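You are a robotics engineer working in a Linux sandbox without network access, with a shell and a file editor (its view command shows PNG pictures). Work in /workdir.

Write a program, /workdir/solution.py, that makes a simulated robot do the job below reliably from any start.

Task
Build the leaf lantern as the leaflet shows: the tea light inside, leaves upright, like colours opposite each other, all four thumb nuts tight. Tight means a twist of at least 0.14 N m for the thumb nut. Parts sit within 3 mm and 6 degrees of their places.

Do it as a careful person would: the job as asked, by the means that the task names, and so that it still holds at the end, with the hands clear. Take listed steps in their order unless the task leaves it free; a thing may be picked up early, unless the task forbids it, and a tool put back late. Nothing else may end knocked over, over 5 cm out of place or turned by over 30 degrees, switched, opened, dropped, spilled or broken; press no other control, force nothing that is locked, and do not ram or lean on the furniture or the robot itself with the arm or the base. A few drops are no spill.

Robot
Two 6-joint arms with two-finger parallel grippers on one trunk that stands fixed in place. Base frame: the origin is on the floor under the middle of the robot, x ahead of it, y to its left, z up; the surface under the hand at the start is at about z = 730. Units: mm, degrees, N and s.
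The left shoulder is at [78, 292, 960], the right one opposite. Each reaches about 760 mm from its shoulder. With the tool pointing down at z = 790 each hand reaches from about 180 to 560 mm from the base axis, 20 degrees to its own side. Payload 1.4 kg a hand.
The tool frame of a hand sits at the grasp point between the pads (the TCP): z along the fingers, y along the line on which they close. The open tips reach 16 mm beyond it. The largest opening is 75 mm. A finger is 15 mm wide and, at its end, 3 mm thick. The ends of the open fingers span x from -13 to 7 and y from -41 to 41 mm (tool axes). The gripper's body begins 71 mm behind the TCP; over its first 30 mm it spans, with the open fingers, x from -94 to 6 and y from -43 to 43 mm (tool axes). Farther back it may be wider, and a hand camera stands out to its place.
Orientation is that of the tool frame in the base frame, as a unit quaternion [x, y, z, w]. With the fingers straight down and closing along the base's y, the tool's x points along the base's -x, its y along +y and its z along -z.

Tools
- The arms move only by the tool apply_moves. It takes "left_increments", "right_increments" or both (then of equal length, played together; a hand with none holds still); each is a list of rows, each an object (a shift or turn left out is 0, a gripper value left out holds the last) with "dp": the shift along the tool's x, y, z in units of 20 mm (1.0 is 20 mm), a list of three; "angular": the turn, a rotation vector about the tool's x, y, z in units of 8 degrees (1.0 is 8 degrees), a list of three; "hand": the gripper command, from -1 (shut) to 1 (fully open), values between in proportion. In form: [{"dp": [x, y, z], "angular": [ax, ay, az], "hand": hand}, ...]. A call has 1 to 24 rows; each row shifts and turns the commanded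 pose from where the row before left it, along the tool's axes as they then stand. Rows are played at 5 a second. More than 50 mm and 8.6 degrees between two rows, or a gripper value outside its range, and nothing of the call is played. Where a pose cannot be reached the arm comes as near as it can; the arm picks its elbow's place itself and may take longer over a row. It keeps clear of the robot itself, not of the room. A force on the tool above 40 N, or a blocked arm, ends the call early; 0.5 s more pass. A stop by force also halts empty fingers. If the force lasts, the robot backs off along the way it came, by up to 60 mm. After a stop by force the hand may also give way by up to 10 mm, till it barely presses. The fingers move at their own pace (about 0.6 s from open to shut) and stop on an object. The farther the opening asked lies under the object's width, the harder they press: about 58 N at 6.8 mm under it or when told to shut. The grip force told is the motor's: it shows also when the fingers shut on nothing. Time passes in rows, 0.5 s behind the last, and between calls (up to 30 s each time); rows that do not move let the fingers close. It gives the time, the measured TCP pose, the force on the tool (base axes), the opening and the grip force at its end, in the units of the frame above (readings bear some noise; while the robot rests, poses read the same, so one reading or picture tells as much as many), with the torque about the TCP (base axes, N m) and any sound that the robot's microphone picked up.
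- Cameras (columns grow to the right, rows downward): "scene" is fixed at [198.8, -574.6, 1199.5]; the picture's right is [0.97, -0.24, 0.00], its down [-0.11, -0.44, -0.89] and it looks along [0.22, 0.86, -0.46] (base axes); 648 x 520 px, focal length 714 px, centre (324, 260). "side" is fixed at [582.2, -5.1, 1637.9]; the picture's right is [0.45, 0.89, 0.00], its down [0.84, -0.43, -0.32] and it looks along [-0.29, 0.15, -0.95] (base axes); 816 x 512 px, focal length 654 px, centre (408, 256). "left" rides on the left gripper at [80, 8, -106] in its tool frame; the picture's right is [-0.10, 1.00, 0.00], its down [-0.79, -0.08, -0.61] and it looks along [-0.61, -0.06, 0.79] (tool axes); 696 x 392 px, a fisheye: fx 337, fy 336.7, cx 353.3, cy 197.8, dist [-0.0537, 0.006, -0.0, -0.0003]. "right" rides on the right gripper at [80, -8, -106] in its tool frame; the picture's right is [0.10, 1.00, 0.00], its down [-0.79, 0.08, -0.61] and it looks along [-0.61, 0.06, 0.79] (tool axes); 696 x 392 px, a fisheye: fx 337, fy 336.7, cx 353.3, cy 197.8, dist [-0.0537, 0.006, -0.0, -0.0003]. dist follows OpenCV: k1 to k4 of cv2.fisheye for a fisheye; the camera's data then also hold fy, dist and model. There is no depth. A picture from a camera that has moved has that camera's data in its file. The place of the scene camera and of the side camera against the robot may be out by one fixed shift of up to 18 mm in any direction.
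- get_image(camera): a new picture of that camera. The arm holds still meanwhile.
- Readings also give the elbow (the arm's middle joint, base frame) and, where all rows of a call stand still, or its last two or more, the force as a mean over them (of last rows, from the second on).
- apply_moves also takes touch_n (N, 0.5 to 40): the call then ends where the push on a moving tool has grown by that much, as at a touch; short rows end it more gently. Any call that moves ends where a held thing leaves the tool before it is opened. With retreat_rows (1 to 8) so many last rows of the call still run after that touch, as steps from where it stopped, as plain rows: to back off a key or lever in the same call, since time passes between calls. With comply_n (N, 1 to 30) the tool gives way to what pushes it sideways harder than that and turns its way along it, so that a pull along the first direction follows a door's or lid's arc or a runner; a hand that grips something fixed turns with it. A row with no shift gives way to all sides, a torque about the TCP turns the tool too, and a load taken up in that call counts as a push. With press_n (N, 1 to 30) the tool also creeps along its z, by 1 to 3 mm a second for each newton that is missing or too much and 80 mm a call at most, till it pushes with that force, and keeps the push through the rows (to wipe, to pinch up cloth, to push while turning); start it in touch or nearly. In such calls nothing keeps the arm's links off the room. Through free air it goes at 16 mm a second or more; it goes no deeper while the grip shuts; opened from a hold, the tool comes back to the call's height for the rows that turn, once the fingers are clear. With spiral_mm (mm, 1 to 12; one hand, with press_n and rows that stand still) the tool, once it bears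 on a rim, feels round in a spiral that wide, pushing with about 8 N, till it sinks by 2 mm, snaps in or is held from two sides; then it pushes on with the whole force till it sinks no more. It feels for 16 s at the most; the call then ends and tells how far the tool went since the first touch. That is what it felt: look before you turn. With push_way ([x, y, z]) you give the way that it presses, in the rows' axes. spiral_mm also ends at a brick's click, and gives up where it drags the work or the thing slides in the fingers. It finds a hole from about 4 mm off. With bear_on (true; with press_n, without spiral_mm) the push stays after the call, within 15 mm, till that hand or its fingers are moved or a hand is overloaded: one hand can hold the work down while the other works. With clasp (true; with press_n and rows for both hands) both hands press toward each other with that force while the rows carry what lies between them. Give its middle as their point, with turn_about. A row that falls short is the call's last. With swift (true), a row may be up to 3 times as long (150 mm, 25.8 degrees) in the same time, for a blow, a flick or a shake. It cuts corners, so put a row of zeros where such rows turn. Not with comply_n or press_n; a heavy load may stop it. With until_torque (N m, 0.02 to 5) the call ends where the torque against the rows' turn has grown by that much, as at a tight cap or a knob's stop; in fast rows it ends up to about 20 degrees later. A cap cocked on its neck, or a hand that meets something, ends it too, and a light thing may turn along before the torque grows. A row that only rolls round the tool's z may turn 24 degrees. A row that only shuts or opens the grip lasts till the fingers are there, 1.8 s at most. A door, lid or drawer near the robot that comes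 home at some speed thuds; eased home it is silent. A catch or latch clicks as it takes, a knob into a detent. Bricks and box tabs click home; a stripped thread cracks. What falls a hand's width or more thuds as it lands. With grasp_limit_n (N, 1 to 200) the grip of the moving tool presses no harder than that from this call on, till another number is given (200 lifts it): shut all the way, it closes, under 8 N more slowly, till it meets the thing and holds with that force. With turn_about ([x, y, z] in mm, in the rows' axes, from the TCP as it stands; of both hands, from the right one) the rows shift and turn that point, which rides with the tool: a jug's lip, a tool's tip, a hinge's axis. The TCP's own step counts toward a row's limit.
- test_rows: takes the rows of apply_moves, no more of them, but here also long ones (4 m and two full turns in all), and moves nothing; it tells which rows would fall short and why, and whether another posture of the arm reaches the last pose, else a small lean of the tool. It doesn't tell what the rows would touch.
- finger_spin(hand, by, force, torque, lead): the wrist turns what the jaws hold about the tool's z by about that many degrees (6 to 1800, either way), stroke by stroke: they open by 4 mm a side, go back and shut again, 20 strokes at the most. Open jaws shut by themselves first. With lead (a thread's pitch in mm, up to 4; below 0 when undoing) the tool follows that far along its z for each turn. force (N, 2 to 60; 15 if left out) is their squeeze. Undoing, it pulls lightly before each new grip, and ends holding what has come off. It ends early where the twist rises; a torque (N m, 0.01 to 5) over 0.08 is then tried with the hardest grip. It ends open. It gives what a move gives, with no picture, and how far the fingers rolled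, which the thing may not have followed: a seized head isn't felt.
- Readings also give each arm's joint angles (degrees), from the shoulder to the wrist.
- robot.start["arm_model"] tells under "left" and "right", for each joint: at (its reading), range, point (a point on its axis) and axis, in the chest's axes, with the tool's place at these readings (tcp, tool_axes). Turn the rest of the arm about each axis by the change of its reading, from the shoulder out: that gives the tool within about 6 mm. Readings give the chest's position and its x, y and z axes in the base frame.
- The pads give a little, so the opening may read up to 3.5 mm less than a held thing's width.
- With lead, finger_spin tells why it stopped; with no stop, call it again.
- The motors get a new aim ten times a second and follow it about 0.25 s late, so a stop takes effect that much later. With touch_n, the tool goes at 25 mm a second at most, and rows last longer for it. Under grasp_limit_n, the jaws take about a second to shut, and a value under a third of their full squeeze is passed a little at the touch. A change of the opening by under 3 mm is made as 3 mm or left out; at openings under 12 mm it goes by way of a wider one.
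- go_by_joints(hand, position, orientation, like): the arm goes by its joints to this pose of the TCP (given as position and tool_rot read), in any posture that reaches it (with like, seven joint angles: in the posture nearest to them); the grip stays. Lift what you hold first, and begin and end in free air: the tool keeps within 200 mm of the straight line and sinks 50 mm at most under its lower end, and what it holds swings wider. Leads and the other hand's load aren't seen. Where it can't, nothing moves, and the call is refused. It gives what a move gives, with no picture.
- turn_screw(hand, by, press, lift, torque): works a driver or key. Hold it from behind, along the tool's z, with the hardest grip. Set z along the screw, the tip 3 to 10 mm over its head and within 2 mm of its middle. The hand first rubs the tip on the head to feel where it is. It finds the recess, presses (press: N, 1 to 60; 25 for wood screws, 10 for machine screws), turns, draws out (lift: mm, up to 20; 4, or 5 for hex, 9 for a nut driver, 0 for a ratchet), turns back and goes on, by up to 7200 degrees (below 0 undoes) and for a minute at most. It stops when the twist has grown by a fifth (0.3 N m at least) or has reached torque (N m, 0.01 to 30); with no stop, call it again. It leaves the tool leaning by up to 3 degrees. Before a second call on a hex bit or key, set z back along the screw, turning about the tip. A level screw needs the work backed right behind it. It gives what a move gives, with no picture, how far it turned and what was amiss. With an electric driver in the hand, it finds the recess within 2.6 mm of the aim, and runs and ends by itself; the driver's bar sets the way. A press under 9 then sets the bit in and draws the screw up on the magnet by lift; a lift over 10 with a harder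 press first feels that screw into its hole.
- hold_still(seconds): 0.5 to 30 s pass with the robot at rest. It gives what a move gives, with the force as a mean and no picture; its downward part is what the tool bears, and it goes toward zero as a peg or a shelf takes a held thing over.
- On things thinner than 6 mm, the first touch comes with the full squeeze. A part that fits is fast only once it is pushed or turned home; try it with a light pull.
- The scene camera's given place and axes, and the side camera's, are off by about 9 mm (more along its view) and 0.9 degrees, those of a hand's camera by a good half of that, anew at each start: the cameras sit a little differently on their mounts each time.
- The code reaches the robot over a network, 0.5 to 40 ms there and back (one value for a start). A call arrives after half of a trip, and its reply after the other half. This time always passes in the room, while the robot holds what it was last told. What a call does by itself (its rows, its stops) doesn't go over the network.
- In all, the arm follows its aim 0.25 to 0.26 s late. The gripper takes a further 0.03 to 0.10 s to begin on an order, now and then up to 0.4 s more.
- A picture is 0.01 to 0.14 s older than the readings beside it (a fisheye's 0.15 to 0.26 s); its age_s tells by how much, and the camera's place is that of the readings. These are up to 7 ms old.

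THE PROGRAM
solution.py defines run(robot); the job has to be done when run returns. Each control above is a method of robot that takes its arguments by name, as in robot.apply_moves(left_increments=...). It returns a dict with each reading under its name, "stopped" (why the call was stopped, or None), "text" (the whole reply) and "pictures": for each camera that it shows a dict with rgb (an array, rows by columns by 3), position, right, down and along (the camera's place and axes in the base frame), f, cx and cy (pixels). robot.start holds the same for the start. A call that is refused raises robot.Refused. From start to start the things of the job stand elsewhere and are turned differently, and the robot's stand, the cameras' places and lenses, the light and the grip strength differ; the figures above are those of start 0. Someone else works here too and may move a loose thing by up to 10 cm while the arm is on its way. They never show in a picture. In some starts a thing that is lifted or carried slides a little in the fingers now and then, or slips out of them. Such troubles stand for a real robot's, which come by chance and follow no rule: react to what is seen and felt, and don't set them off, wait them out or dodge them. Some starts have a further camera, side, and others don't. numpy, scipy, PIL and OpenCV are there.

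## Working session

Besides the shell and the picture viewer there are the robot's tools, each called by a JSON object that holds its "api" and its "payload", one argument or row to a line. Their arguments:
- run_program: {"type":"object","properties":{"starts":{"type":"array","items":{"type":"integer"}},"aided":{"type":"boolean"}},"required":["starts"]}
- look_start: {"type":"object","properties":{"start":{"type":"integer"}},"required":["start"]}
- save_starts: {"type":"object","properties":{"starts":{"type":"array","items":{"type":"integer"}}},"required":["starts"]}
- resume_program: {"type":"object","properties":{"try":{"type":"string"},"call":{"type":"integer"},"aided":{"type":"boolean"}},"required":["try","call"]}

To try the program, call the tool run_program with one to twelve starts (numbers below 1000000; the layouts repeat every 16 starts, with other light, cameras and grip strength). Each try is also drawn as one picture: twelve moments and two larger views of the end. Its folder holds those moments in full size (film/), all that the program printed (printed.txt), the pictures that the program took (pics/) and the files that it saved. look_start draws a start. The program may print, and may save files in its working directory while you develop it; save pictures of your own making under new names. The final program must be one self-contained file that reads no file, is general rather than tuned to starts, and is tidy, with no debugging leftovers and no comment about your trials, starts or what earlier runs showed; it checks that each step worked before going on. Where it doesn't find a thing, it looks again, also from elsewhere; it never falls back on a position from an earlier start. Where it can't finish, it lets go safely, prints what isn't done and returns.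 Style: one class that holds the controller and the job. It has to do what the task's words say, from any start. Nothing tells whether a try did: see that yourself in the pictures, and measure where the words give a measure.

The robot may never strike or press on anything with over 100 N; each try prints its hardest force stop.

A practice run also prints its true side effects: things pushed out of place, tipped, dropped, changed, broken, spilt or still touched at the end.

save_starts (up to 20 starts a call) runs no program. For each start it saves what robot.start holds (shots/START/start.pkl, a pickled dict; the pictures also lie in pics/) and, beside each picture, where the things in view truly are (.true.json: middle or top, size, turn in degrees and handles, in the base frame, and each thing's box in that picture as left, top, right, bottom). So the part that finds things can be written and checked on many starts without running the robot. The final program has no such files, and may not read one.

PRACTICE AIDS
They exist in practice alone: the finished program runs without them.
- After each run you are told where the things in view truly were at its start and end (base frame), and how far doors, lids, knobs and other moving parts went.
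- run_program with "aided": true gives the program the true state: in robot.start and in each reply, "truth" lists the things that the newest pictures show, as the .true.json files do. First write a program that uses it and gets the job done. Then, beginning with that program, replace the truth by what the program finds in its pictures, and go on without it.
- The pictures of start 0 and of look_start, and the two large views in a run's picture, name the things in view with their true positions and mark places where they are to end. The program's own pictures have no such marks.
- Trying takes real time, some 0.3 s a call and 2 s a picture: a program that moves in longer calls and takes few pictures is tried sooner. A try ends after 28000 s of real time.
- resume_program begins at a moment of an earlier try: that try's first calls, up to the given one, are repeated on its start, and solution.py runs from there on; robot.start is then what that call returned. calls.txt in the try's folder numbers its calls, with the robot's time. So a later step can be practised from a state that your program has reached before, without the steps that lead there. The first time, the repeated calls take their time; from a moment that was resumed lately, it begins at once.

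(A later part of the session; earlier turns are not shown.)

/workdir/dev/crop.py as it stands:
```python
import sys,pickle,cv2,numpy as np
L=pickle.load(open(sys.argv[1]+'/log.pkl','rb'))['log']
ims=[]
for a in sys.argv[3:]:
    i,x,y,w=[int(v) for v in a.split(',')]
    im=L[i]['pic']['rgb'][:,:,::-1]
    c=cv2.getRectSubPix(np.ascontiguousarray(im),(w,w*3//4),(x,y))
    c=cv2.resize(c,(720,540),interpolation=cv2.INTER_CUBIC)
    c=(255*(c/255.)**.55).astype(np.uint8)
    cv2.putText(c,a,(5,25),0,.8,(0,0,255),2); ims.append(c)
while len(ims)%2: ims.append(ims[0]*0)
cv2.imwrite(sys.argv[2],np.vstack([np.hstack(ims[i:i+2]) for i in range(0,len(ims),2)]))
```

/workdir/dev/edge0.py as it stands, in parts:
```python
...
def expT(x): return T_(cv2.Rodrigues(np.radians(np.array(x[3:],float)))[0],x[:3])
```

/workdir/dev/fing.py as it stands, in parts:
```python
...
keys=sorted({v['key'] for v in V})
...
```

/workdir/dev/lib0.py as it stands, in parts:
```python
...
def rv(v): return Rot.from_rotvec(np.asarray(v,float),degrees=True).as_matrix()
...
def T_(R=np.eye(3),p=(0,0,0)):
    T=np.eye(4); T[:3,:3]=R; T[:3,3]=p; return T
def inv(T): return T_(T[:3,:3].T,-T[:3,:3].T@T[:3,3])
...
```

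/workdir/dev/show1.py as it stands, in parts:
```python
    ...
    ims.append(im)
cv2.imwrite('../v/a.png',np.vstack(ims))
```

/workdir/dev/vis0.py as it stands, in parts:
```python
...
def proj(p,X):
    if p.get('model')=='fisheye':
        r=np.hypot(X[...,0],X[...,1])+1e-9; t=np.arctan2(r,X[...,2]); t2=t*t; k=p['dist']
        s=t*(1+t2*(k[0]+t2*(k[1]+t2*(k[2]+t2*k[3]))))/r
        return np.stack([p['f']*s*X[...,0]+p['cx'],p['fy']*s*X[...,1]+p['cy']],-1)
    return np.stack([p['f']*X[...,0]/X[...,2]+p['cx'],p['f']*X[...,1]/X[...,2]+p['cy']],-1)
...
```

```bash
cd /workdir/dev; cat > fing2.py <<'EOF'
from fing import *
V=[v for v in V if v['w']>10]
# params: tip(x,y,z) kink(x,y,z) v2(x,y) z=-48 ; inner a(x,y) z=2, b(x,y) z=-50
g0=np.array([7.8,2,12, 11,5.3,-20, 8,22,-10,0,-70,0.])
def model(g,w):
    P=[];T=[];O=[];K=[]
    for s in(-1,1):
        def pt(x,y,z): return np.array([x,s*(w/2+y),z])
        for k,(a,b,n,o) in enumerate(((pt(*g[:3]),pt(*g[3:6]),14,1),(pt(*g[3:6]),pt(g[6],g[7],-48),18,1),(pt(g[8],g[9],2),pt(g[10],g[11],-45),22,-1))):
            t=np.linspace(.15,.85,n)[:,None]; P.append(a+t*(b-a));T.append(np.tile((b-a)/np.linalg.norm(b-a),(n,1)));O+=[s*o]*n;K+=[k]*n
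        P.append(pt(g[0],g[1]-1.,g[2])[None]);T.append(np.array([[0,1.,0]]));O+=[0];K+=[3]
    return np.vstack(P),np.vstack(T),np.array(O),np.array(K)
def scan(img,uv,n,rng,pol):
    s=np.arange(-rng-1,rng+1.01,.5)
    q=(uv[:,None]+s[None,:,None]*n[:,None]).astype(np.float32)
    P=cv2.remap(img,q[...,0],q[...,1],cv2.INTER_CUBIC)
    Pl=((np.maximum(P,0)/255)**2.2).mean(2); g=(Pl[:,3:]-Pl[:,:-3]); ss=(s[3:]+s[:-3])/2
    j=g[:,1:-1].argmax(1)+1; i=np.arange(len(j)); a,b,c=g[i,j-1],g[i,j],g[i,j+1]
    return ss[j]+np.clip(.25*(a-c)/np.minimum(a-2*b+c,-1e-12),-.3,.3),b
def obs(v,M,g,rng):
    P,T,O,K=model(g,v['w']); Mi=inv(M); uv=proj(v['pic'],app(Mi,P)); t=proj(v['pic'],app(Mi,P+.3*T))-uv; t/=np.linalg.norm(t,axis=1)[:,None]
    n=np.stack([t[:,1],-t[:,0]],1); n*=np.where(O==0,-np.sign(n[:,1]),np.sign(n[:,0])*O)[:,None]
    o,s=scan(v['img'],uv,n,rng,O); k=np.nonzero(s>.06)[0]
    return k,(uv+o[:,None]*n)[k],n[k],K[k]
M0={h:np.mean([v['M'] for v in V if v['key'][1]==h],0) for h in('left','right')}
for h in M0: M0[h][:3,:3]=Rot.from_matrix(M0[h][:3,:3]).as_matrix()
print(M0)
x=np.r_[g0,np.zeros(6*len(keys))]
def mount(x,k): i=12+6*keys.index(k); return expT(x[i:i+6]*[1,1,1,0,0,0])@M0[k[1]]@T_(M0[k[1]][:3,:3].T@rv(x[i+3:i+6])@M0[k[1]][:3,:3])
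for rng in(20,14,8,4,3,2):
    for v in V: v['ob']=obs(v,mount(x,v['key']),x[:12],rng)
    def f(x,split=False):
        R=[]
        for v in V:
            k,u,n,K=v['ob']; R.append(((proj(v['pic'],app(inv(mount(x,v['key'])),model(x[:12],v['w'])[0][k]))-u)*n).sum(1))
        if split: return R
        return np.concatenate(R+[x[12:]*np.tile([.1]*3+[.8]*3,len(keys)),(x[:12]-g0)*.03])
    x=least_squares(f,x,loss='soft_l1',f_scale=max(.3,rng/8),max_nfev=12).x
    R=np.concatenate(f(x,True)); K=np.concatenate([v['ob'][3] for v in V]); print(rng,x[:12],[round(np.median(np.abs(R[K==k])),2) for k in range(4)],len(R))
for k in keys: i=12+6*keys.index(k); print(k,x[i:i+6])
ims=[]
for v in (V[0],V[2],V[4],V[6]):
    im=cv2.resize(v['pic']['rgb'][130:392,100:600,::-1],None,fx=2,fy=2,interpolation=cv2.INTER_CUBIC)
    for u in proj(v['pic'],app(inv(mount(x,v['key'])),model(x[:12],v['w'])[0]))-[100,130]: cv2.circle(im,tuple(((u*2+.5)*16).astype(int)),14,(0,0,255),-1,cv2.LINE_AA,4)
    ims.append(im)
cv2.imwrite('../v/a.png',np.vstack([np.hstack(ims[:2]),np.hstack(ims[2:])]))
EOF
time python fing2.py
```

```text
{'left': array([[  -0.1 ,   -0.79,   -0.61,   80.01],
       [   1.  ,   -0.08,   -0.06,    8.13],
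       [   0.  ,   -0.61,    0.79, -106.11],
       [   0.  ,    0.  ,    0.  ,    1.  ]]), 'right': array([[   0.1 ,   -0.79,   -0.61,   79.21],
       [   1.  ,    0.08,    0.06,   -7.9 ],
       [  -0.  ,   -0.61,    0.79, -105.77],
       [   0.  ,    0.  ,    0.  ,    1.  ]])}
20 [ 11.82   2.93  27.64  11.9    7.65   0.64   8.63  31.17 -32.47  -0.02 -70.65   2.24] [np.float64(0.45), np.float64(0.43), np.float64(1.26), np.float64(1.59)] 3586
14 [  9.55   2.81  25.69   8.91   7.65   1.16   9.76  25.73 -22.64   0.23 -74.88   4.6 ] [np.float64(0.25), np.float64(0.51), np.float64(0.49), np.float64(0.51)] 3040
8 [  9.21   2.87  19.87   9.13   7.74  -7.56   8.8   24.64 -15.24  -0.27 -63.48   3.4 ] [np.float64(0.16), np.float64(0.18), np.float64(0.3), np.float64(0.19)] 3172
4 [  8.94   2.89  16.42   9.01   7.67 -11.23   8.88  22.98 -14.06  -0.19 -58.44   2.96] [np.float64(0.13), np.float64(0.1), np.float64(0.2), np.float64(0.2)] 3425
3 [  8.86   2.89  14.78   8.98   7.66 -12.96   8.9   22.26 -13.58  -0.12 -56.28   2.75] [np.float64(0.12), np.float64(0.1), np.float64(0.2), np.float64(0.17)] 3504
2 [  8.83   2.89  14.08   8.97   7.65 -13.62   8.93  21.95 -12.95  -0.16 -55.68   2.72] [np.float64(0.12), np.float64(0.1), np.float64(0.19), np.float64(0.18)] 3511
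('003_start0', 'left') [-4.5  -4.7   9.16  0.04  0.44 -0.17]
('003_start0', 'right') [ 2.95  3.12 -4.33  0.22 -0.24 -0.41]
('004_start14', 'left') [-4.14 -0.42  2.81 -0.63 -0.34 -0.59]
('004_start14', 'right') [ 8.31  0.04 -4.18 -0.3   0.3   0.09]
('004_start3', 'left') [ 2.13  0.33 -2.86 -0.23  0.06  0.14]
('004_start3', 'right') [ 0.2   0.61  1.75 -0.11 -0.03 -0.22]
('004_start6', 'left') [-1.   -0.7   1.23  0.08 -0.37 -0.12]
('004_start6', 'right') [-1.04 -1.65  6.26 -0.36  0.08 -0.08]
('004_start9', 'left') [ 1.01  3.29 -3.7  -0.3  -0.14 -0.84]
('004_start9', 'right') [-1.64  6.29  0.3  -0.46  0.37 -0.01]
real	0m29.683s
user	0m36.232s
sys	0m0.220s
```

View /workdir/v/a.png

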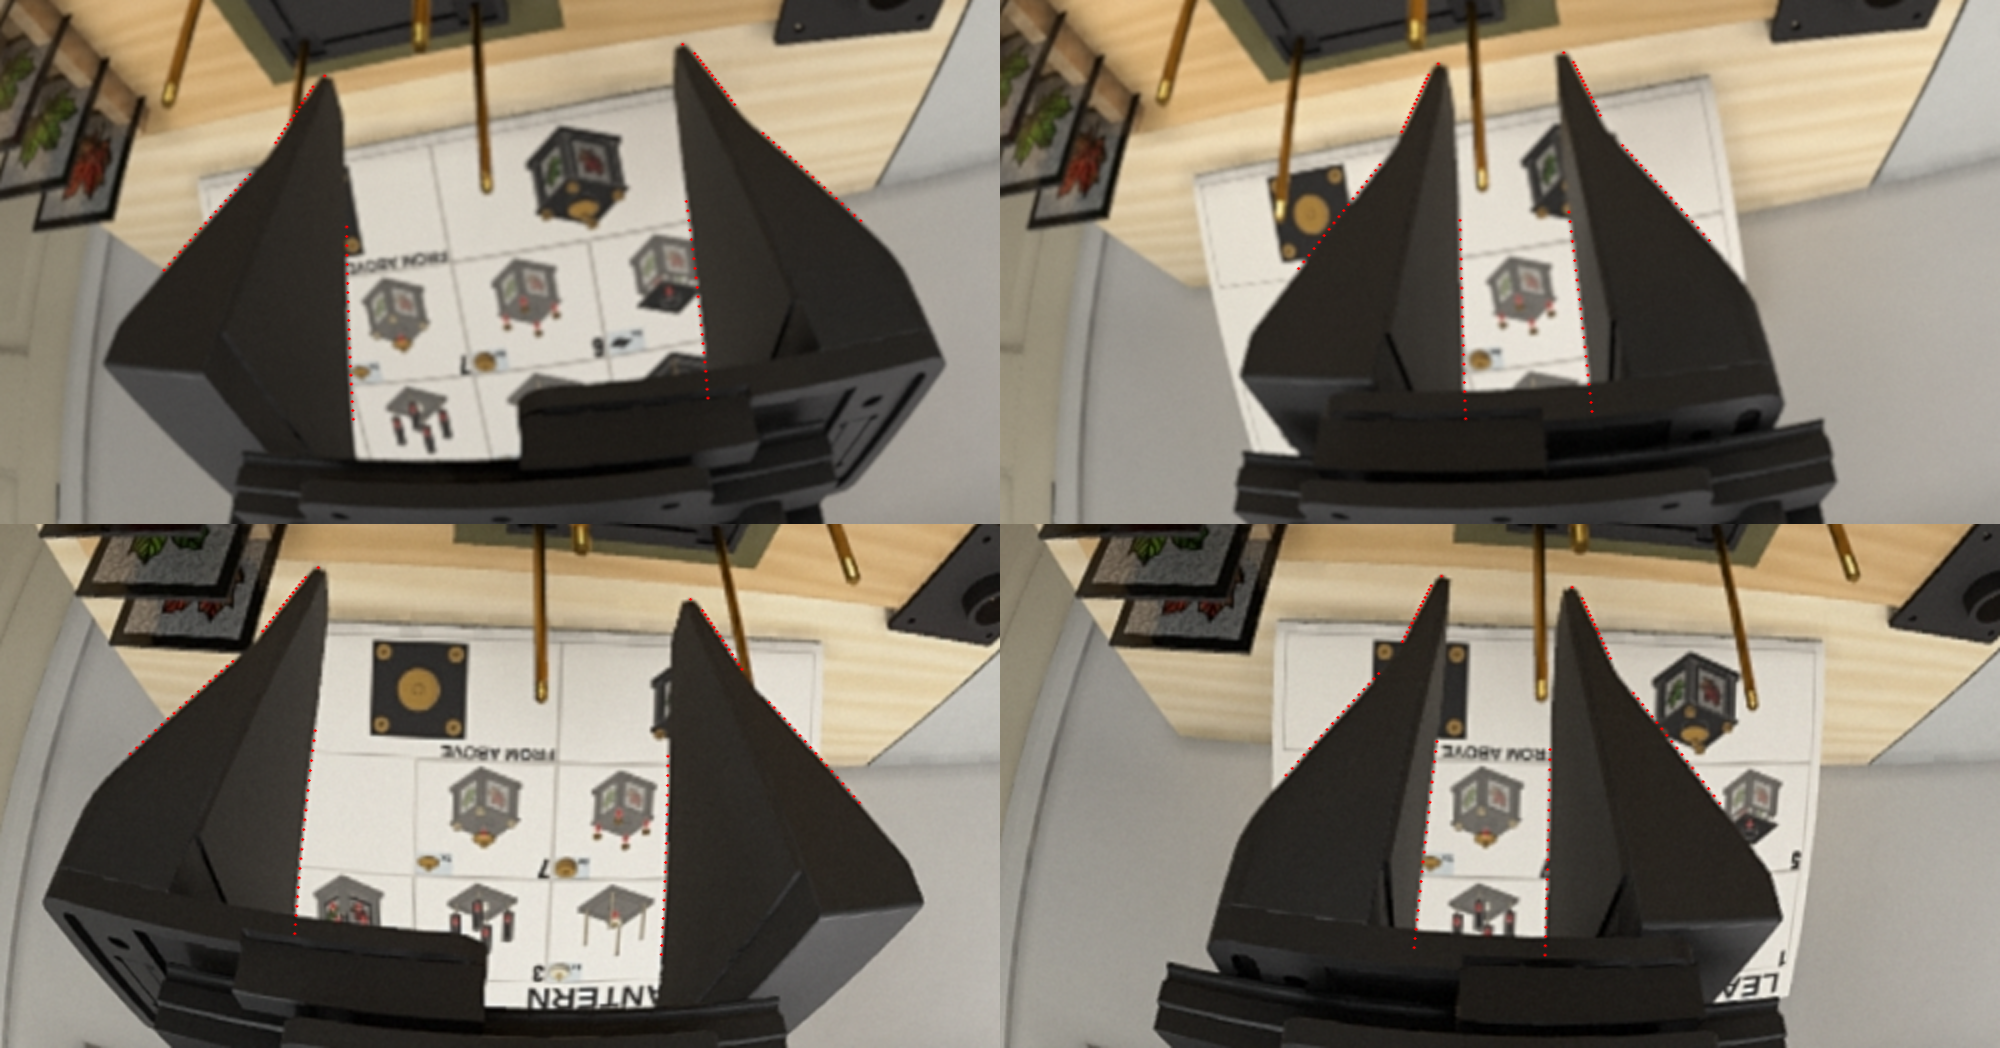

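```bash
mkdir -p /workdir/src; cd /workdir/src; cat > a_geometry.py <<'EOF'
"""Builds the leaf lantern with two arms, guided by the cameras on the hands.

All poses are 4 x 4 matrices in mm. The frame of the job is the robot's base frame with the
work board fixed in it; every look fits the outlines of the known parts to the pictures, which
gives the true pose of the hands and of the parts, whatever the arms' own readings say.
"""
from types import SimpleNamespace

import cv2
import numpy as np
from scipy.spatial import ConvexHull
from scipy.spatial.transform import Rotation

HANDS = ("left", "right")
OTHER = {"left": "right", "right": "left"}
SIDE = {"left": 1, "right": -1}
X, Y, Z = np.eye(3)


# ---------------------------------------------------------------------------- poses

def turn(vector):
    """Rotation matrix of a rotation vector in degrees."""
    return cv2.Rodrigues(np.radians(np.asarray(vector, float)))[0]


def turn_of(matrix):
    """Rotation vector, in degrees, of a rotation matrix or a pose."""
    return Rotation.from_matrix(matrix[:3, :3]).as_rotvec(degrees=True)


def pose(position=(0, 0, 0), rotation=np.eye(3)):
    result = np.eye(4)
    result[:3, :3], result[:3, 3] = rotation, position
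    return result


def upright(position, yaw=0.0):
    return pose(position, turn(Z * yaw))


def pointing(position, yaw=0.0, tilt=0.0, roll=0.0):
    """Tool pose: fingers down, tilted toward the heading yaw and rolled about that heading."""
    return pose(position, turn(Z * yaw) @ turn(X * roll) @ turn(-Y * tilt) @ np.diag([-1.0, 1, -1]))


def inverse(frame):
    return pose(-frame[:3, :3].T @ frame[:3, 3], frame[:3, :3].T)


def place(frame, points):
    return np.asarray(points, float) @ frame[:3, :3].T + frame[:3, 3]


def shifted(frame, shift):
    return pose(frame[:3, 3] + shift, frame[:3, :3])


def nudged(frame, twist):
    """The frame shifted and turned along its own axes."""
    return frame @ pose(twist[:3], turn(twist[3:]))


def twist_between(start, end):
    step = inverse(start) @ end
    return np.r_[step[:3, 3], turn_of(step)]


def between(start, end, share):
    return nudged(start, share * twist_between(start, end))


def yaw_of(frame):
    return np.degrees(np.arctan2(frame[1, 0], frame[0, 0]))


def lean_of(frame):
    return np.degrees(np.arccos(np.clip(frame[2, 2], -1, 1)))


def wrap(angle, period=360.0):
    return (angle + period / 2) % period - period / 2


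def length(vectors):
    return np.linalg.norm(vectors, axis=-1)


def unit(vectors):
    return vectors / (length(vectors)[..., None] + 1e-12)


def circle(count):
    angles = (np.arange(count) + 0.5) * 2 * np.pi / count
    return np.stack([np.cos(angles), np.sin(angles), 0 * angles], 1)


# ---------------------------------------------------------------------------- lenses

def project(lens, points):
    """Pixels of points given in a camera's frame."""
    x, y, z = np.moveaxis(points, -1, 0)
    if lens.get("model") != "fisheye":
        z = np.maximum(z, 1e-6)
        return np.stack([lens["f"] * x / z + lens["cx"], lens["f"] * y / z + lens["cy"]], -1)
    radius = np.hypot(x, y) + 1e-9
    angle = np.minimum(np.arctan2(radius, z), 1.6)
    scale = angle * np.polyval([*lens["dist"][::-1], 1], angle ** 2) / radius
    return np.stack([lens["f"] * scale * x + lens["cx"], lens["fy"] * scale * y + lens["cy"]], -1)


def camera_pose(picture):
    axes = np.array([picture["right"], picture["down"], picture["along"]]).T
    return pose(picture["position"], Rotation.from_matrix(axes).as_matrix())


# ---------------------------------------------------------------------------- shapes
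# A shape is a list of pieces. An edge sample is a row of point, tangent and the normals of the
# two faces that meet there; a barrel is a round wall, whose outline depends on the viewpoint; a
# solid is a convex lump that hides what lies behind it.

def edge(start, end, face, other_face, step=3.0):
    start, end = np.array(start, float), np.array(end, float)
    count = max(1, int(length(end - start) / step))
    points = start + (np.arange(count)[:, None] + 1) / (count + 1) * (end - start)
    return [("edge", np.hstack([points, np.tile(np.r_[unit(end - start), face, other_face], (count, 1))]))]


def rim(corners, height, facing=1, step=3.0):
    """Edges of a level polygon: anticlockwise round a lump, clockwise round a hollow."""
    pieces = []
    for a, b in zip(corners, np.roll(corners, -1, 0)):
        a, b = np.r_[a, height], np.r_[b, height]
        pieces += edge(a, b, unit(np.cross(b - a, Z)), facing * Z, step)
    return pieces


def rectangle(half_x, half_y, x=0.0, y=0.0):
    return np.array([[-1, -1], [1, -1], [1, 1], [-1, 1]]) * [half_x, half_y] + [x, y]


def uprights(corners, low, high, step=3.0):
    pieces = []
    for before, here, after in zip(np.roll(corners, 1, 0), corners, np.roll(corners, -1, 0)):
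        faces = [unit(np.cross(np.r_[side, 0], Z)) for side in (here - before, after - here)]
        pieces += edge(np.r_[here, low], np.r_[here, high], *faces, step)
    return pieces


def solid(points):
    points = np.array(points, float)
    planes = np.unique(ConvexHull(points).equations.round(6), axis=0)
    middle = (points.min(0) + points.max(0)) / 2
    return [("solid", SimpleNamespace(points=points, planes=planes, middle=middle, radius=length(points - middle).max()))]


def lump(corners, low, high):
    return solid([[*corner, z] for corner in corners for z in (low, high)])


def block(corners, low, high, step=3.0):
    return rim(corners, high, 1, step) + rim(corners, low, -1, step) + uprights(corners, low, high, step) + lump(corners, low, high)


def ring(radius, height, facing=1, outward=1, x=0.0, y=0.0, step=2.0):
    out = circle(max(8, int(2 * np.pi * radius / step)))
    return [("edge", np.hstack([radius * out + [x, y, height], np.cross(Z, out), outward * out, 0 * out + facing * Z]))]


def barrel(radius, low, high, x=0.0, y=0.0, step=3.0):
    count = max(2, int((high - low) / step))
    heights = low + (high - low) * (np.arange(count) + 1) / (count + 1)
    return [("barrel", np.array([[x, y, z, radius] for z in heights]))] + lump(radius * circle(12)[:, :2] + [x, y], low, high)


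def drum(radius, low, high, step=2.0):
    return ring(radius, high, 1, step=step) + ring(radius, low, -1, step=step) + barrel(radius, low, high, step=step)


def shape(pieces, dark=False):
    def of(kind):
        return [piece for name, piece in pieces if name == kind]
    return SimpleNamespace(edges=np.vstack(of("edge") + [np.zeros((0, 12))]), barrels=np.vstack(of("barrel") + [np.zeros((0, 4))]),
                           solids=of("solid"), dark=dark)


def outline(form, eye):
    """Points, tangents and outward directions (zero on a crease) of the edges that face the eye."""
    points, tangents, one, two = np.split(form.edges, 4, 1)
    sight = unit(eye - points)
    first, second = (sight * one).sum(1), (sight * two).sum(1)
    seen = np.maximum(first, second) > 0.03
    outward = (one + two) * (np.minimum(first, second) < 0)[:, None]
    axis, radius = form.barrels[:, :3], form.barrels[:, 3:]
    toward = (eye - axis) * [1, 1, 0]
    cosine = np.minimum(radius / (length(toward)[:, None] + 1e-9), 1)
    walls = [unit(toward) * cosine + side * np.cross(Z, unit(toward)) * np.sqrt(1 - cosine ** 2) for side in (1, -1)]
    return (np.vstack([points[seen], *(axis + radius * wall for wall in walls)]),
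            np.vstack([tangents[seen], np.tile(Z, (2 * len(axis), 1))]), np.vstack([outward[seen], *walls]))


def hidden(form, eye, points, margin):
    """Which points the shape, grown by the margin, hides from the eye (all in its own frame)."""
    result = np.zeros(len(points), bool)
    rays = points - eye
    squares = (rays ** 2).sum(1)
    for body in form.solids:
        share = np.clip(rays @ (body.middle - eye) / squares, 0, 1)
        near = np.nonzero(length(eye + share[:, None] * rays - body.middle) < body.radius + 2 * abs(margin))[0]
        if len(near):
            slope = rays[near] @ body.planes[:, :3].T
            slope[np.abs(slope) < 1e-9] = 1e-9
            crossing = (margin - body.planes @ np.r_[eye, 1]) / slope
            enter = np.where(slope < 0, crossing, 0).max(1)
            result[near] |= enter < np.minimum(np.where(slope > 0, crossing, 1).min(1), 1)
    return result
EOF
cd /workdir/dev; python crop.py ../runs/004_start3 ../v/a.png 40,270,120,200 43,400,50,260 35,440,100,200 35,180,70,220
```

```text
(no output)
```

View /workdir/v/a.png

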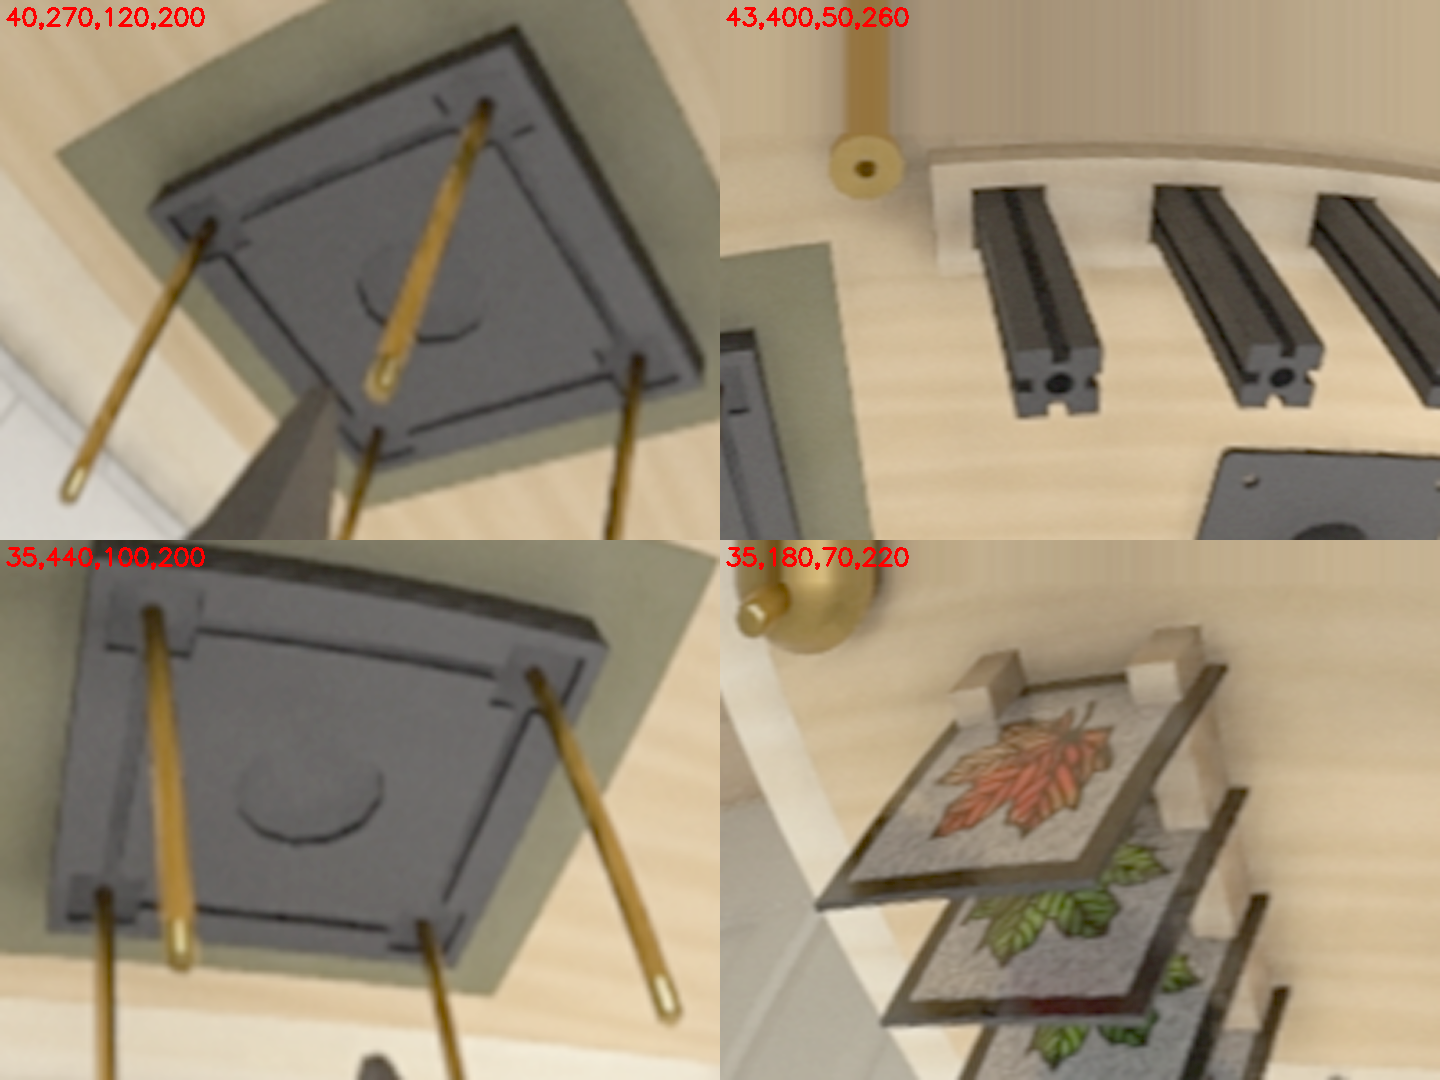

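```bash
cd /workdir/src; cat > b_kit.py <<'EOF'


# ---------------------------------------------------------------------------- the kit
# Each part has its origin in the middle of its foot. The board's is in the middle of its top.

BOARD_TOP = 739.0
MAT = np.array([55.0, 0.0, 1.0])            # middle of the mat's top on the board
BASE_TOP, SEAT, ROD_TIP = 15.0, 12.0, 126.0  # heights on the base: its top, its hollows, the rods' tips
CORNERS = rectangle(50, 50)                 # the rods
POST_HEIGHT, PANE_HEIGHT, ROOF_PLATE, ROOF_HEIGHT, NUT_HEIGHT = 100.0, 98.0, 5.0, 21.0, 14.0


def board_shape():
    return shape(rim(rectangle(95, 95, *MAT[:2]), MAT[2], step=4) + rim(rectangle(175, 360), 0, step=12))


def base_shape():
    pieces = block(rectangle(66, 66), 0, BASE_TOP)
    for x, y in CORNERS:
        pieces += barrel(3, BASE_TOP, ROD_TIP - 2, x, y, step=4)
    return shape(pieces, dark=True)


def post_shape():
    quarter = np.array([[-10, -10], [-2.2, -10], [-2.2, -6], [2.2, -6], [2.2, -10]])
    section = np.vstack([quarter @ turn(Z * angle)[:2, :2].T for angle in (0, 90, 180, 270)])
    square = rectangle(10, 10)
    return shape(rim(section, POST_HEIGHT, 1, 2) + rim(section, 0, -1, 2) + uprights(square, 0, POST_HEIGHT)
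                 + lump(square, 0, POST_HEIGHT), dark=True)


def pane_shape():
    return shape(block(rectangle(1.5, 43), 0, PANE_HEIGHT), dark=True)


def roof_shape():
    pieces = block(rectangle(66, 66), 0, ROOF_PLATE) + ring(23, ROOF_HEIGHT) + barrel(23, ROOF_PLATE, ROOF_HEIGHT)
    return shape(pieces, dark=True)


def nut_shape():
    return shape(drum(11, 0, NUT_HEIGHT) + ring(2.7, NUT_HEIGHT, outward=-1))


def light_shape():
    return shape(drum(18.5, 0, 18))


def dome_shape():
    return shape(ring(29, 10) + drum(6, 25, 37))


def gripper_shape(opening):
    """The outlines of the fingers as the hand's own camera sees them, and the bulk of the hand."""
    pieces = []
    for side in (-1, 1):
        def at(x, y, z):
            return np.array([x, side * (opening / 2 + y), z])
        tip, knuckle, root = at(7, 2.89, 16), at(7.1, 7.65, -11.7), at(7.05, 21.95, -46.1)
        pieces += edge(tip, knuckle, X, side * Y, 1.5) + edge(knuckle, root, X, side * Y, 1.5)
        pieces += edge(at(-19, 0.15, -1), at(-48, 2.05, -33), -side * Y, -X + Z, 1.5)
        pieces += edge(at(7, 1.3, 16), at(7, 2.5, 16), X, Z)
        pieces += solid([tip, knuckle, at(7, 0, 16), at(-8, 0, 16), at(-8, 3, 16), at(7, 0, -11.7), at(-29, 1, -11.7), at(-29, 6, -11.7)])
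        pieces += solid([knuckle, at(7, 0, -11.7), at(-29, 1, -11.7), at(-29, 6, -11.7), at(7, 25, -53), at(7, 25, -71),
                         at(7, 3, -71), at(-85, 4, -71), at(-85, 25, -71)])
    pieces += lump(rectangle(50, 45, -43), -101, -63) + lump(rectangle(35, 35, -44), -240, -101)
    return shape(pieces, dark=True)
EOF
cat > d_vision.py <<'EOF'

    # ------------------------------------------------------------------------ seeing

    def add(self, name, form, local, parent=None):
        self.parts[name] = SimpleNamespace(name=name, form=form, local=local, parent=parent, doubt=np.zeros(6), support=0.0, marks=0)

    def chain(self, name):
        while name:
            yield name
            name = self.parts[name].parent

    def where(self, name):
        frame = np.eye(4)
        for link in self.chain(name):
            frame = self.parts[link].local @ frame
        return frame

    def attach(self, name, parent):
        """From now on the part moves with that parent."""
        part = self.parts[name]
        part.local, part.parent = inverse(self.where(parent)) @ self.where(name), parent

    def eye(self, view):
        return self.where(view.hand) @ self.mount[view.hand]

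    @staticmethod
    def develop(hand, picture):
        rgb = picture["rgb"].astype(np.float32)
        rows, columns = np.indices(rgb.shape[:2])
        inside = np.hypot(columns - picture["cx"], rows - picture["cy"]) < 0.99 * picture["f"]
        inside[:3], inside[-3:], inside[:, :3], inside[:, -3:] = False, False, False, False
        return SimpleNamespace(hand=hand, lens=picture, rgb=rgb, inside=inside)

    def in_sight(self, view, points, owners=None):
        """Pixels of the points, and which of them the picture shows."""
        eye = self.eye(view)
        pixels = project(view.lens, place(inverse(eye), points))
        height, width = view.inside.shape
        cells = np.clip(pixels.round().astype(int), 0, [width - 1, height - 1])
        shown = view.inside[cells[:, 1], cells[:, 0]]
        for name, part in self.parts.items():
            frame = inverse(self.where(name))
            rest = np.nonzero(shown)[0]
            local, origin = place(frame, points[rest]), place(frame, eye[:3, 3])
            blocked = hidden(part.form, origin, local, -0.4)
            if name in HANDS:
                near = length(local) < 40
                blocked |= ~near & hidden(part.form, origin, local, 1.5)
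            if owners is not None and name == view.hand:
                blocked &= owners[rest] != "fingers"
            shown[rest[blocked]] = False
        return pixels, shown

    def match(self, view, names, reach):
        """Pairs the samples on the outlines of these parts with edges found within reach pixels."""
        eye = self.eye(view)
        rows, owners = [], []
        for name in names:
            frame, form = self.where(name), self.parts[name].form
            points, tangents, outward = outline(form, place(inverse(frame), eye[:3, 3]))
            rows.append(np.hstack([points, place(frame, points), tangents @ frame[:3, :3].T, outward @ frame[:3, :3].T,
                                   np.full((len(points), 1), float(form.dark))]))
            owners += [name] * len(points)
        rows, owners = np.vstack(rows), np.array(owners)
        pixels, shown = self.in_sight(view, rows[:, 3:6], owners)
        local, points, tangents, outward, dark = np.split(rows[shown], [3, 6, 9, 12], 1)
        pixels, owners, dark = pixels[shown], owners[shown], dark[:, 0] > 0
        if not len(pixels):
            return None
        along, outside = (project(view.lens, place(inverse(eye), points + 0.2 * way)) - pixels for way in (tangents, outward))
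        density = np.minimum(length(along) / 0.2, 1.0)
        along = unit(along)
        across = along[:, ::-1] * [1, -1]
        across[(across * outside).sum(1) < 0] *= -1
        crease = length(outward) == 0

        # A crease close beside another edge would be mistaken for it.
        a, b = cKDTree(pixels).query_pairs(max(3.5, min(reach, 6)), output_type="ndarray").T
        beside = (np.abs((along[a] * along[b]).sum(1)) > 0.9) & (np.abs(((pixels[a] - pixels[b]) * across[a]).sum(1)) > 0.6)
        crowded = np.zeros(len(pixels), bool)
        crowded[a[beside]] = crowded[b[beside]] = True

        steps = np.arange(-reach - 1.25, reach + 1.3, 0.5)
        profile = 0
        for slide in (-0.8, 0, 0.8):
            spots = (pixels[:, None] + steps[:, None] * across[:, None] + slide * along[:, None]).astype(np.float32)
            profile = profile + cv2.remap(view.rgb, spots, None, cv2.INTER_CUBIC, borderMode=cv2.BORDER_REPLICATE) / 3
        light = (np.maximum(profile, 0) / 255) ** 2.2
        change = profile[:, 3:] - profile[:, :-3]
        slope, contrast = length(light[:, 3:] - light[:, :-3]), length(change)[:, 1:-1]
        offsets = (steps[3:] + steps[:-3])[1:-1] / 2
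        peak = (slope[:, 1:-1] >= slope[:, :-2]) & (slope[:, 1:-1] > slope[:, 2:])
        brighter = np.maximum(change[..., 0], change[..., 0] - change[..., 2])[:, 1:-1] > 0
        peak &= np.where((dark & ~crease)[:, None], brighter | (contrast < 15), True)
        peak &= np.where((dark & crease)[:, None], contrast < 60, True)
        score = peak * np.sqrt(contrast) * np.exp(-0.5 * (offsets / reach) ** 2)
        index, best = np.arange(len(pixels)), score.argmax(1)
        low, top, high = (slope[index, best + k] for k in range(3))
        offset = offsets[best] + 0.25 * (low - high) / np.minimum(low - 2 * top + high, -1e-9)
        strength = np.where(score.max(1) > 0, contrast[index, best], 0)
        usable = ~(crease & crowded)
        weight = usable * (strength > 5) * density * np.minimum(strength / 20, 1) ** 2
        return SimpleNamespace(view=view, owners=owners, local=local, across=across, weight=weight, telling=usable * density * ~crease,
                               pixels=pixels + np.clip(offset, -reach - 1, reach + 1)[:, None] * across)

    def misfit(self, marks, free):
        """Distances from the outlines to their edges, in pixels, and how they change with the free poses."""
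        eye = self.eye(marks.view)
        points = np.zeros_like(marks.local)
        links = {}
        for name in set(marks.owners):
            own = marks.owners == name
            points[own] = place(self.where(name), marks.local[own])
            for link in self.chain(name):
                links[link] = links.get(link, 0) + own
        links[marks.view.hand] = links.get(marks.view.hand, 0) - np.ones(len(points))
        pixels = project(marks.view.lens, place(inverse(eye), points + np.vstack([np.zeros(3), 0.01 * np.eye(3)])[:, None]))
        errors = ((pixels - marks.pixels) * marks.across).sum(-1)
        gradient = (errors[1:] - errors[0]).T / 0.01
        jacobian = np.zeros((len(points), len(free), 6))
        for slot, name in enumerate(free):
            if name in links:
                frame = self.where(name)
                pull = gradient @ frame[:3, :3] * links[name][:, None]
                jacobian[:, slot] = np.hstack([pull, np.radians(np.cross(place(inverse(frame), points), pull))])
        return errors[0], jacobian.reshape(len(points), -1)

    def fit(self, views, free, names, reaches):
        """Moves the free parts and hands until the outlines of the named parts lie on the pictures' edges.

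        free gives, for each, how far it is likely to be off along and about its own axes."""
        origin = {name: self.parts[name].local for name in free}
        stiffness = 1 / np.concatenate([np.maximum(doubt, 1e-3) for doubt in free.values()]) ** 2
        for reach in reaches:
            found = [marks for marks in (self.match(view, names, reach) for view in views) if marks]
            tolerance = max(0.5, reach / 4)
            for _ in range(3):
                normal = np.diag(stiffness)
                pull = stiffness * np.concatenate([twist_between(origin[name], self.parts[name].local) for name in free])
                for marks in found:
                    errors, jacobian = self.misfit(marks, free)
                    weight = marks.weight / (1 + (errors / tolerance) ** 2) ** 1.5 / (1.5 * tolerance) ** 2
                    normal += jacobian.T @ (jacobian * weight[:, None])
                    pull += jacobian.T @ (weight * errors)
                for name, step in zip(free, np.linalg.solve(normal, -pull).reshape(-1, 6)):
                    self.parts[name].local = nudged(self.parts[name].local, step)
        for name, doubt in zip(free, np.sqrt(np.diag(np.linalg.inv(normal))).reshape(-1, 6)):
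            self.parts[name].doubt = doubt
        agreed = [(marks, (np.abs(self.misfit(marks, free)[0]) < 1.0) & (marks.weight > 0)) for marks in found]
        for name in names:
            part = self.parts[name]
            part.marks = sum((marks.telling * (marks.owners == name)).sum() for marks in found)
            part.support = sum((marks.telling * good * (marks.owners == name)).sum() for marks, good in agreed) / max(part.marks, 1e-9)
        return found
EOF
sed -i 's/from scipy.spatial import ConvexHull/from scipy.spatial import ConvexHull, cKDTree/' a_geometry.py
cd /workdir; python - <<'EOF'
import pickle,numpy as np
for s in range(16):
    st=pickle.load(open(f'shots/{s}/start.pkl','rb')); print(s,st['left_position'],st['right_position'],list(st['pictures']),st['chest position'],[round(st['pictures']['left'][k],1) for k in('f','cx','cy')])
EOF
```

```text
0 [275.8, 186.3, 1016.1] [272.9, -19.1, 961.8] ['scene', 'right', 'left', 'side'] [0.1, -0.0, 959.9] [337.0, 353.3, 197.8]
1 [312.2, 119.1, 961.5] [327.3, -221.0, 983.9] ['scene', 'right', 'left', 'side'] [0.0, -0.1, 959.9] [337.0, 353.3, 197.8]
2 [260.9, 458.0, 997.6] [259.8, -465.1, 960.4] ['scene', 'right', 'left', 'side'] [-0.1, -0.1, 959.9] [337.0, 353.3, 197.8]
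3 [359.7, 219.4, 961.6] [267.2, -59.0, 961.4] ['scene', 'right', 'left', 'side'] [-0.0, 0.1, 959.9] [337.0, 353.3, 197.8]
4 [267.3, 60.0, 961.2] [353.1, -176.0, 961.4] ['scene', 'right', 'left', 'side'] [-0.1, -0.2, 959.9] [337.0, 353.3, 197.8]
5 [254.1, 474.9, 961.4] [268.5, -452.3, 960.4] ['scene', 'right', 'left', 'side'] [-0.0, 0.0, 959.9] [337.0, 353.3, 197.8]
6 [342.0, 199.7, 961.4] [265.6, -68.1, 992.5] ['scene', 'right', 'left', 'side'] [-0.3, -0.1, 960.0] [337.0, 353.3, 197.8]
7 [297.0, 327.1, 961.3] [304.8, -382.9, 961.2] ['scene', 'right', 'left', 'side'] [-0.1, -0.1, 960.0] [337.0, 353.3, 197.8]
8 [296.2, 153.7, 1012.2] [279.6, -435.9, 1022.8] ['scene', 'right', 'left', 'side'] [-0.2, -0.2, 960.0] [337.0, 353.3, 197.8]
9 [292.4, 161.2, 1017.9] [287.2, -425.4, 960.1] ['scene', 'right', 'left', 'side'] [0.1, 0.1, 960.1] [337.0, 353.3, 197.8]
10 [271.3, 286.4, 961.4] [307.9, -375.7, 959.6] ['scene', 'right', 'left', 'side'] [0.1, -0.1, 960.0] [337.0, 353.3, 197.8]
11 [271.4, 448.5, 960.3] [250.9, -478.7, 961.3] ['scene', 'right', 'left', 'side'] [0.0, -0.2, 959.8] [337.0, 353.3, 197.8]
12 [250.1, 478.9, 961.1] [272.8, -447.9, 960.7] ['scene', 'right', 'left', 'side'] [0.1, -0.0, 960.0] [337.0, 353.3, 197.8]
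13 [348.4, 182.7, 961.7] [312.1, -118.9, 961.8] ['scene', 'right', 'left', 'side'] [0.1, 0.0, 960.0] [337.0, 353.3, 197.8]
14 [299.9, 256.3, 961.2] [271.6, -27.7, 961.6] ['scene', 'right', 'left', 'side'] [-0.0, 0.1, 960.1] [337.0, 353.3, 197.8]
15 [255.4, 471.5, 989.4] [265.7, -452.3, 1012.6] ['scene', 'right', 'left', 'side'] [-0.1, 0.1, 959.9] [337.0, 353.3, 197.8]
```

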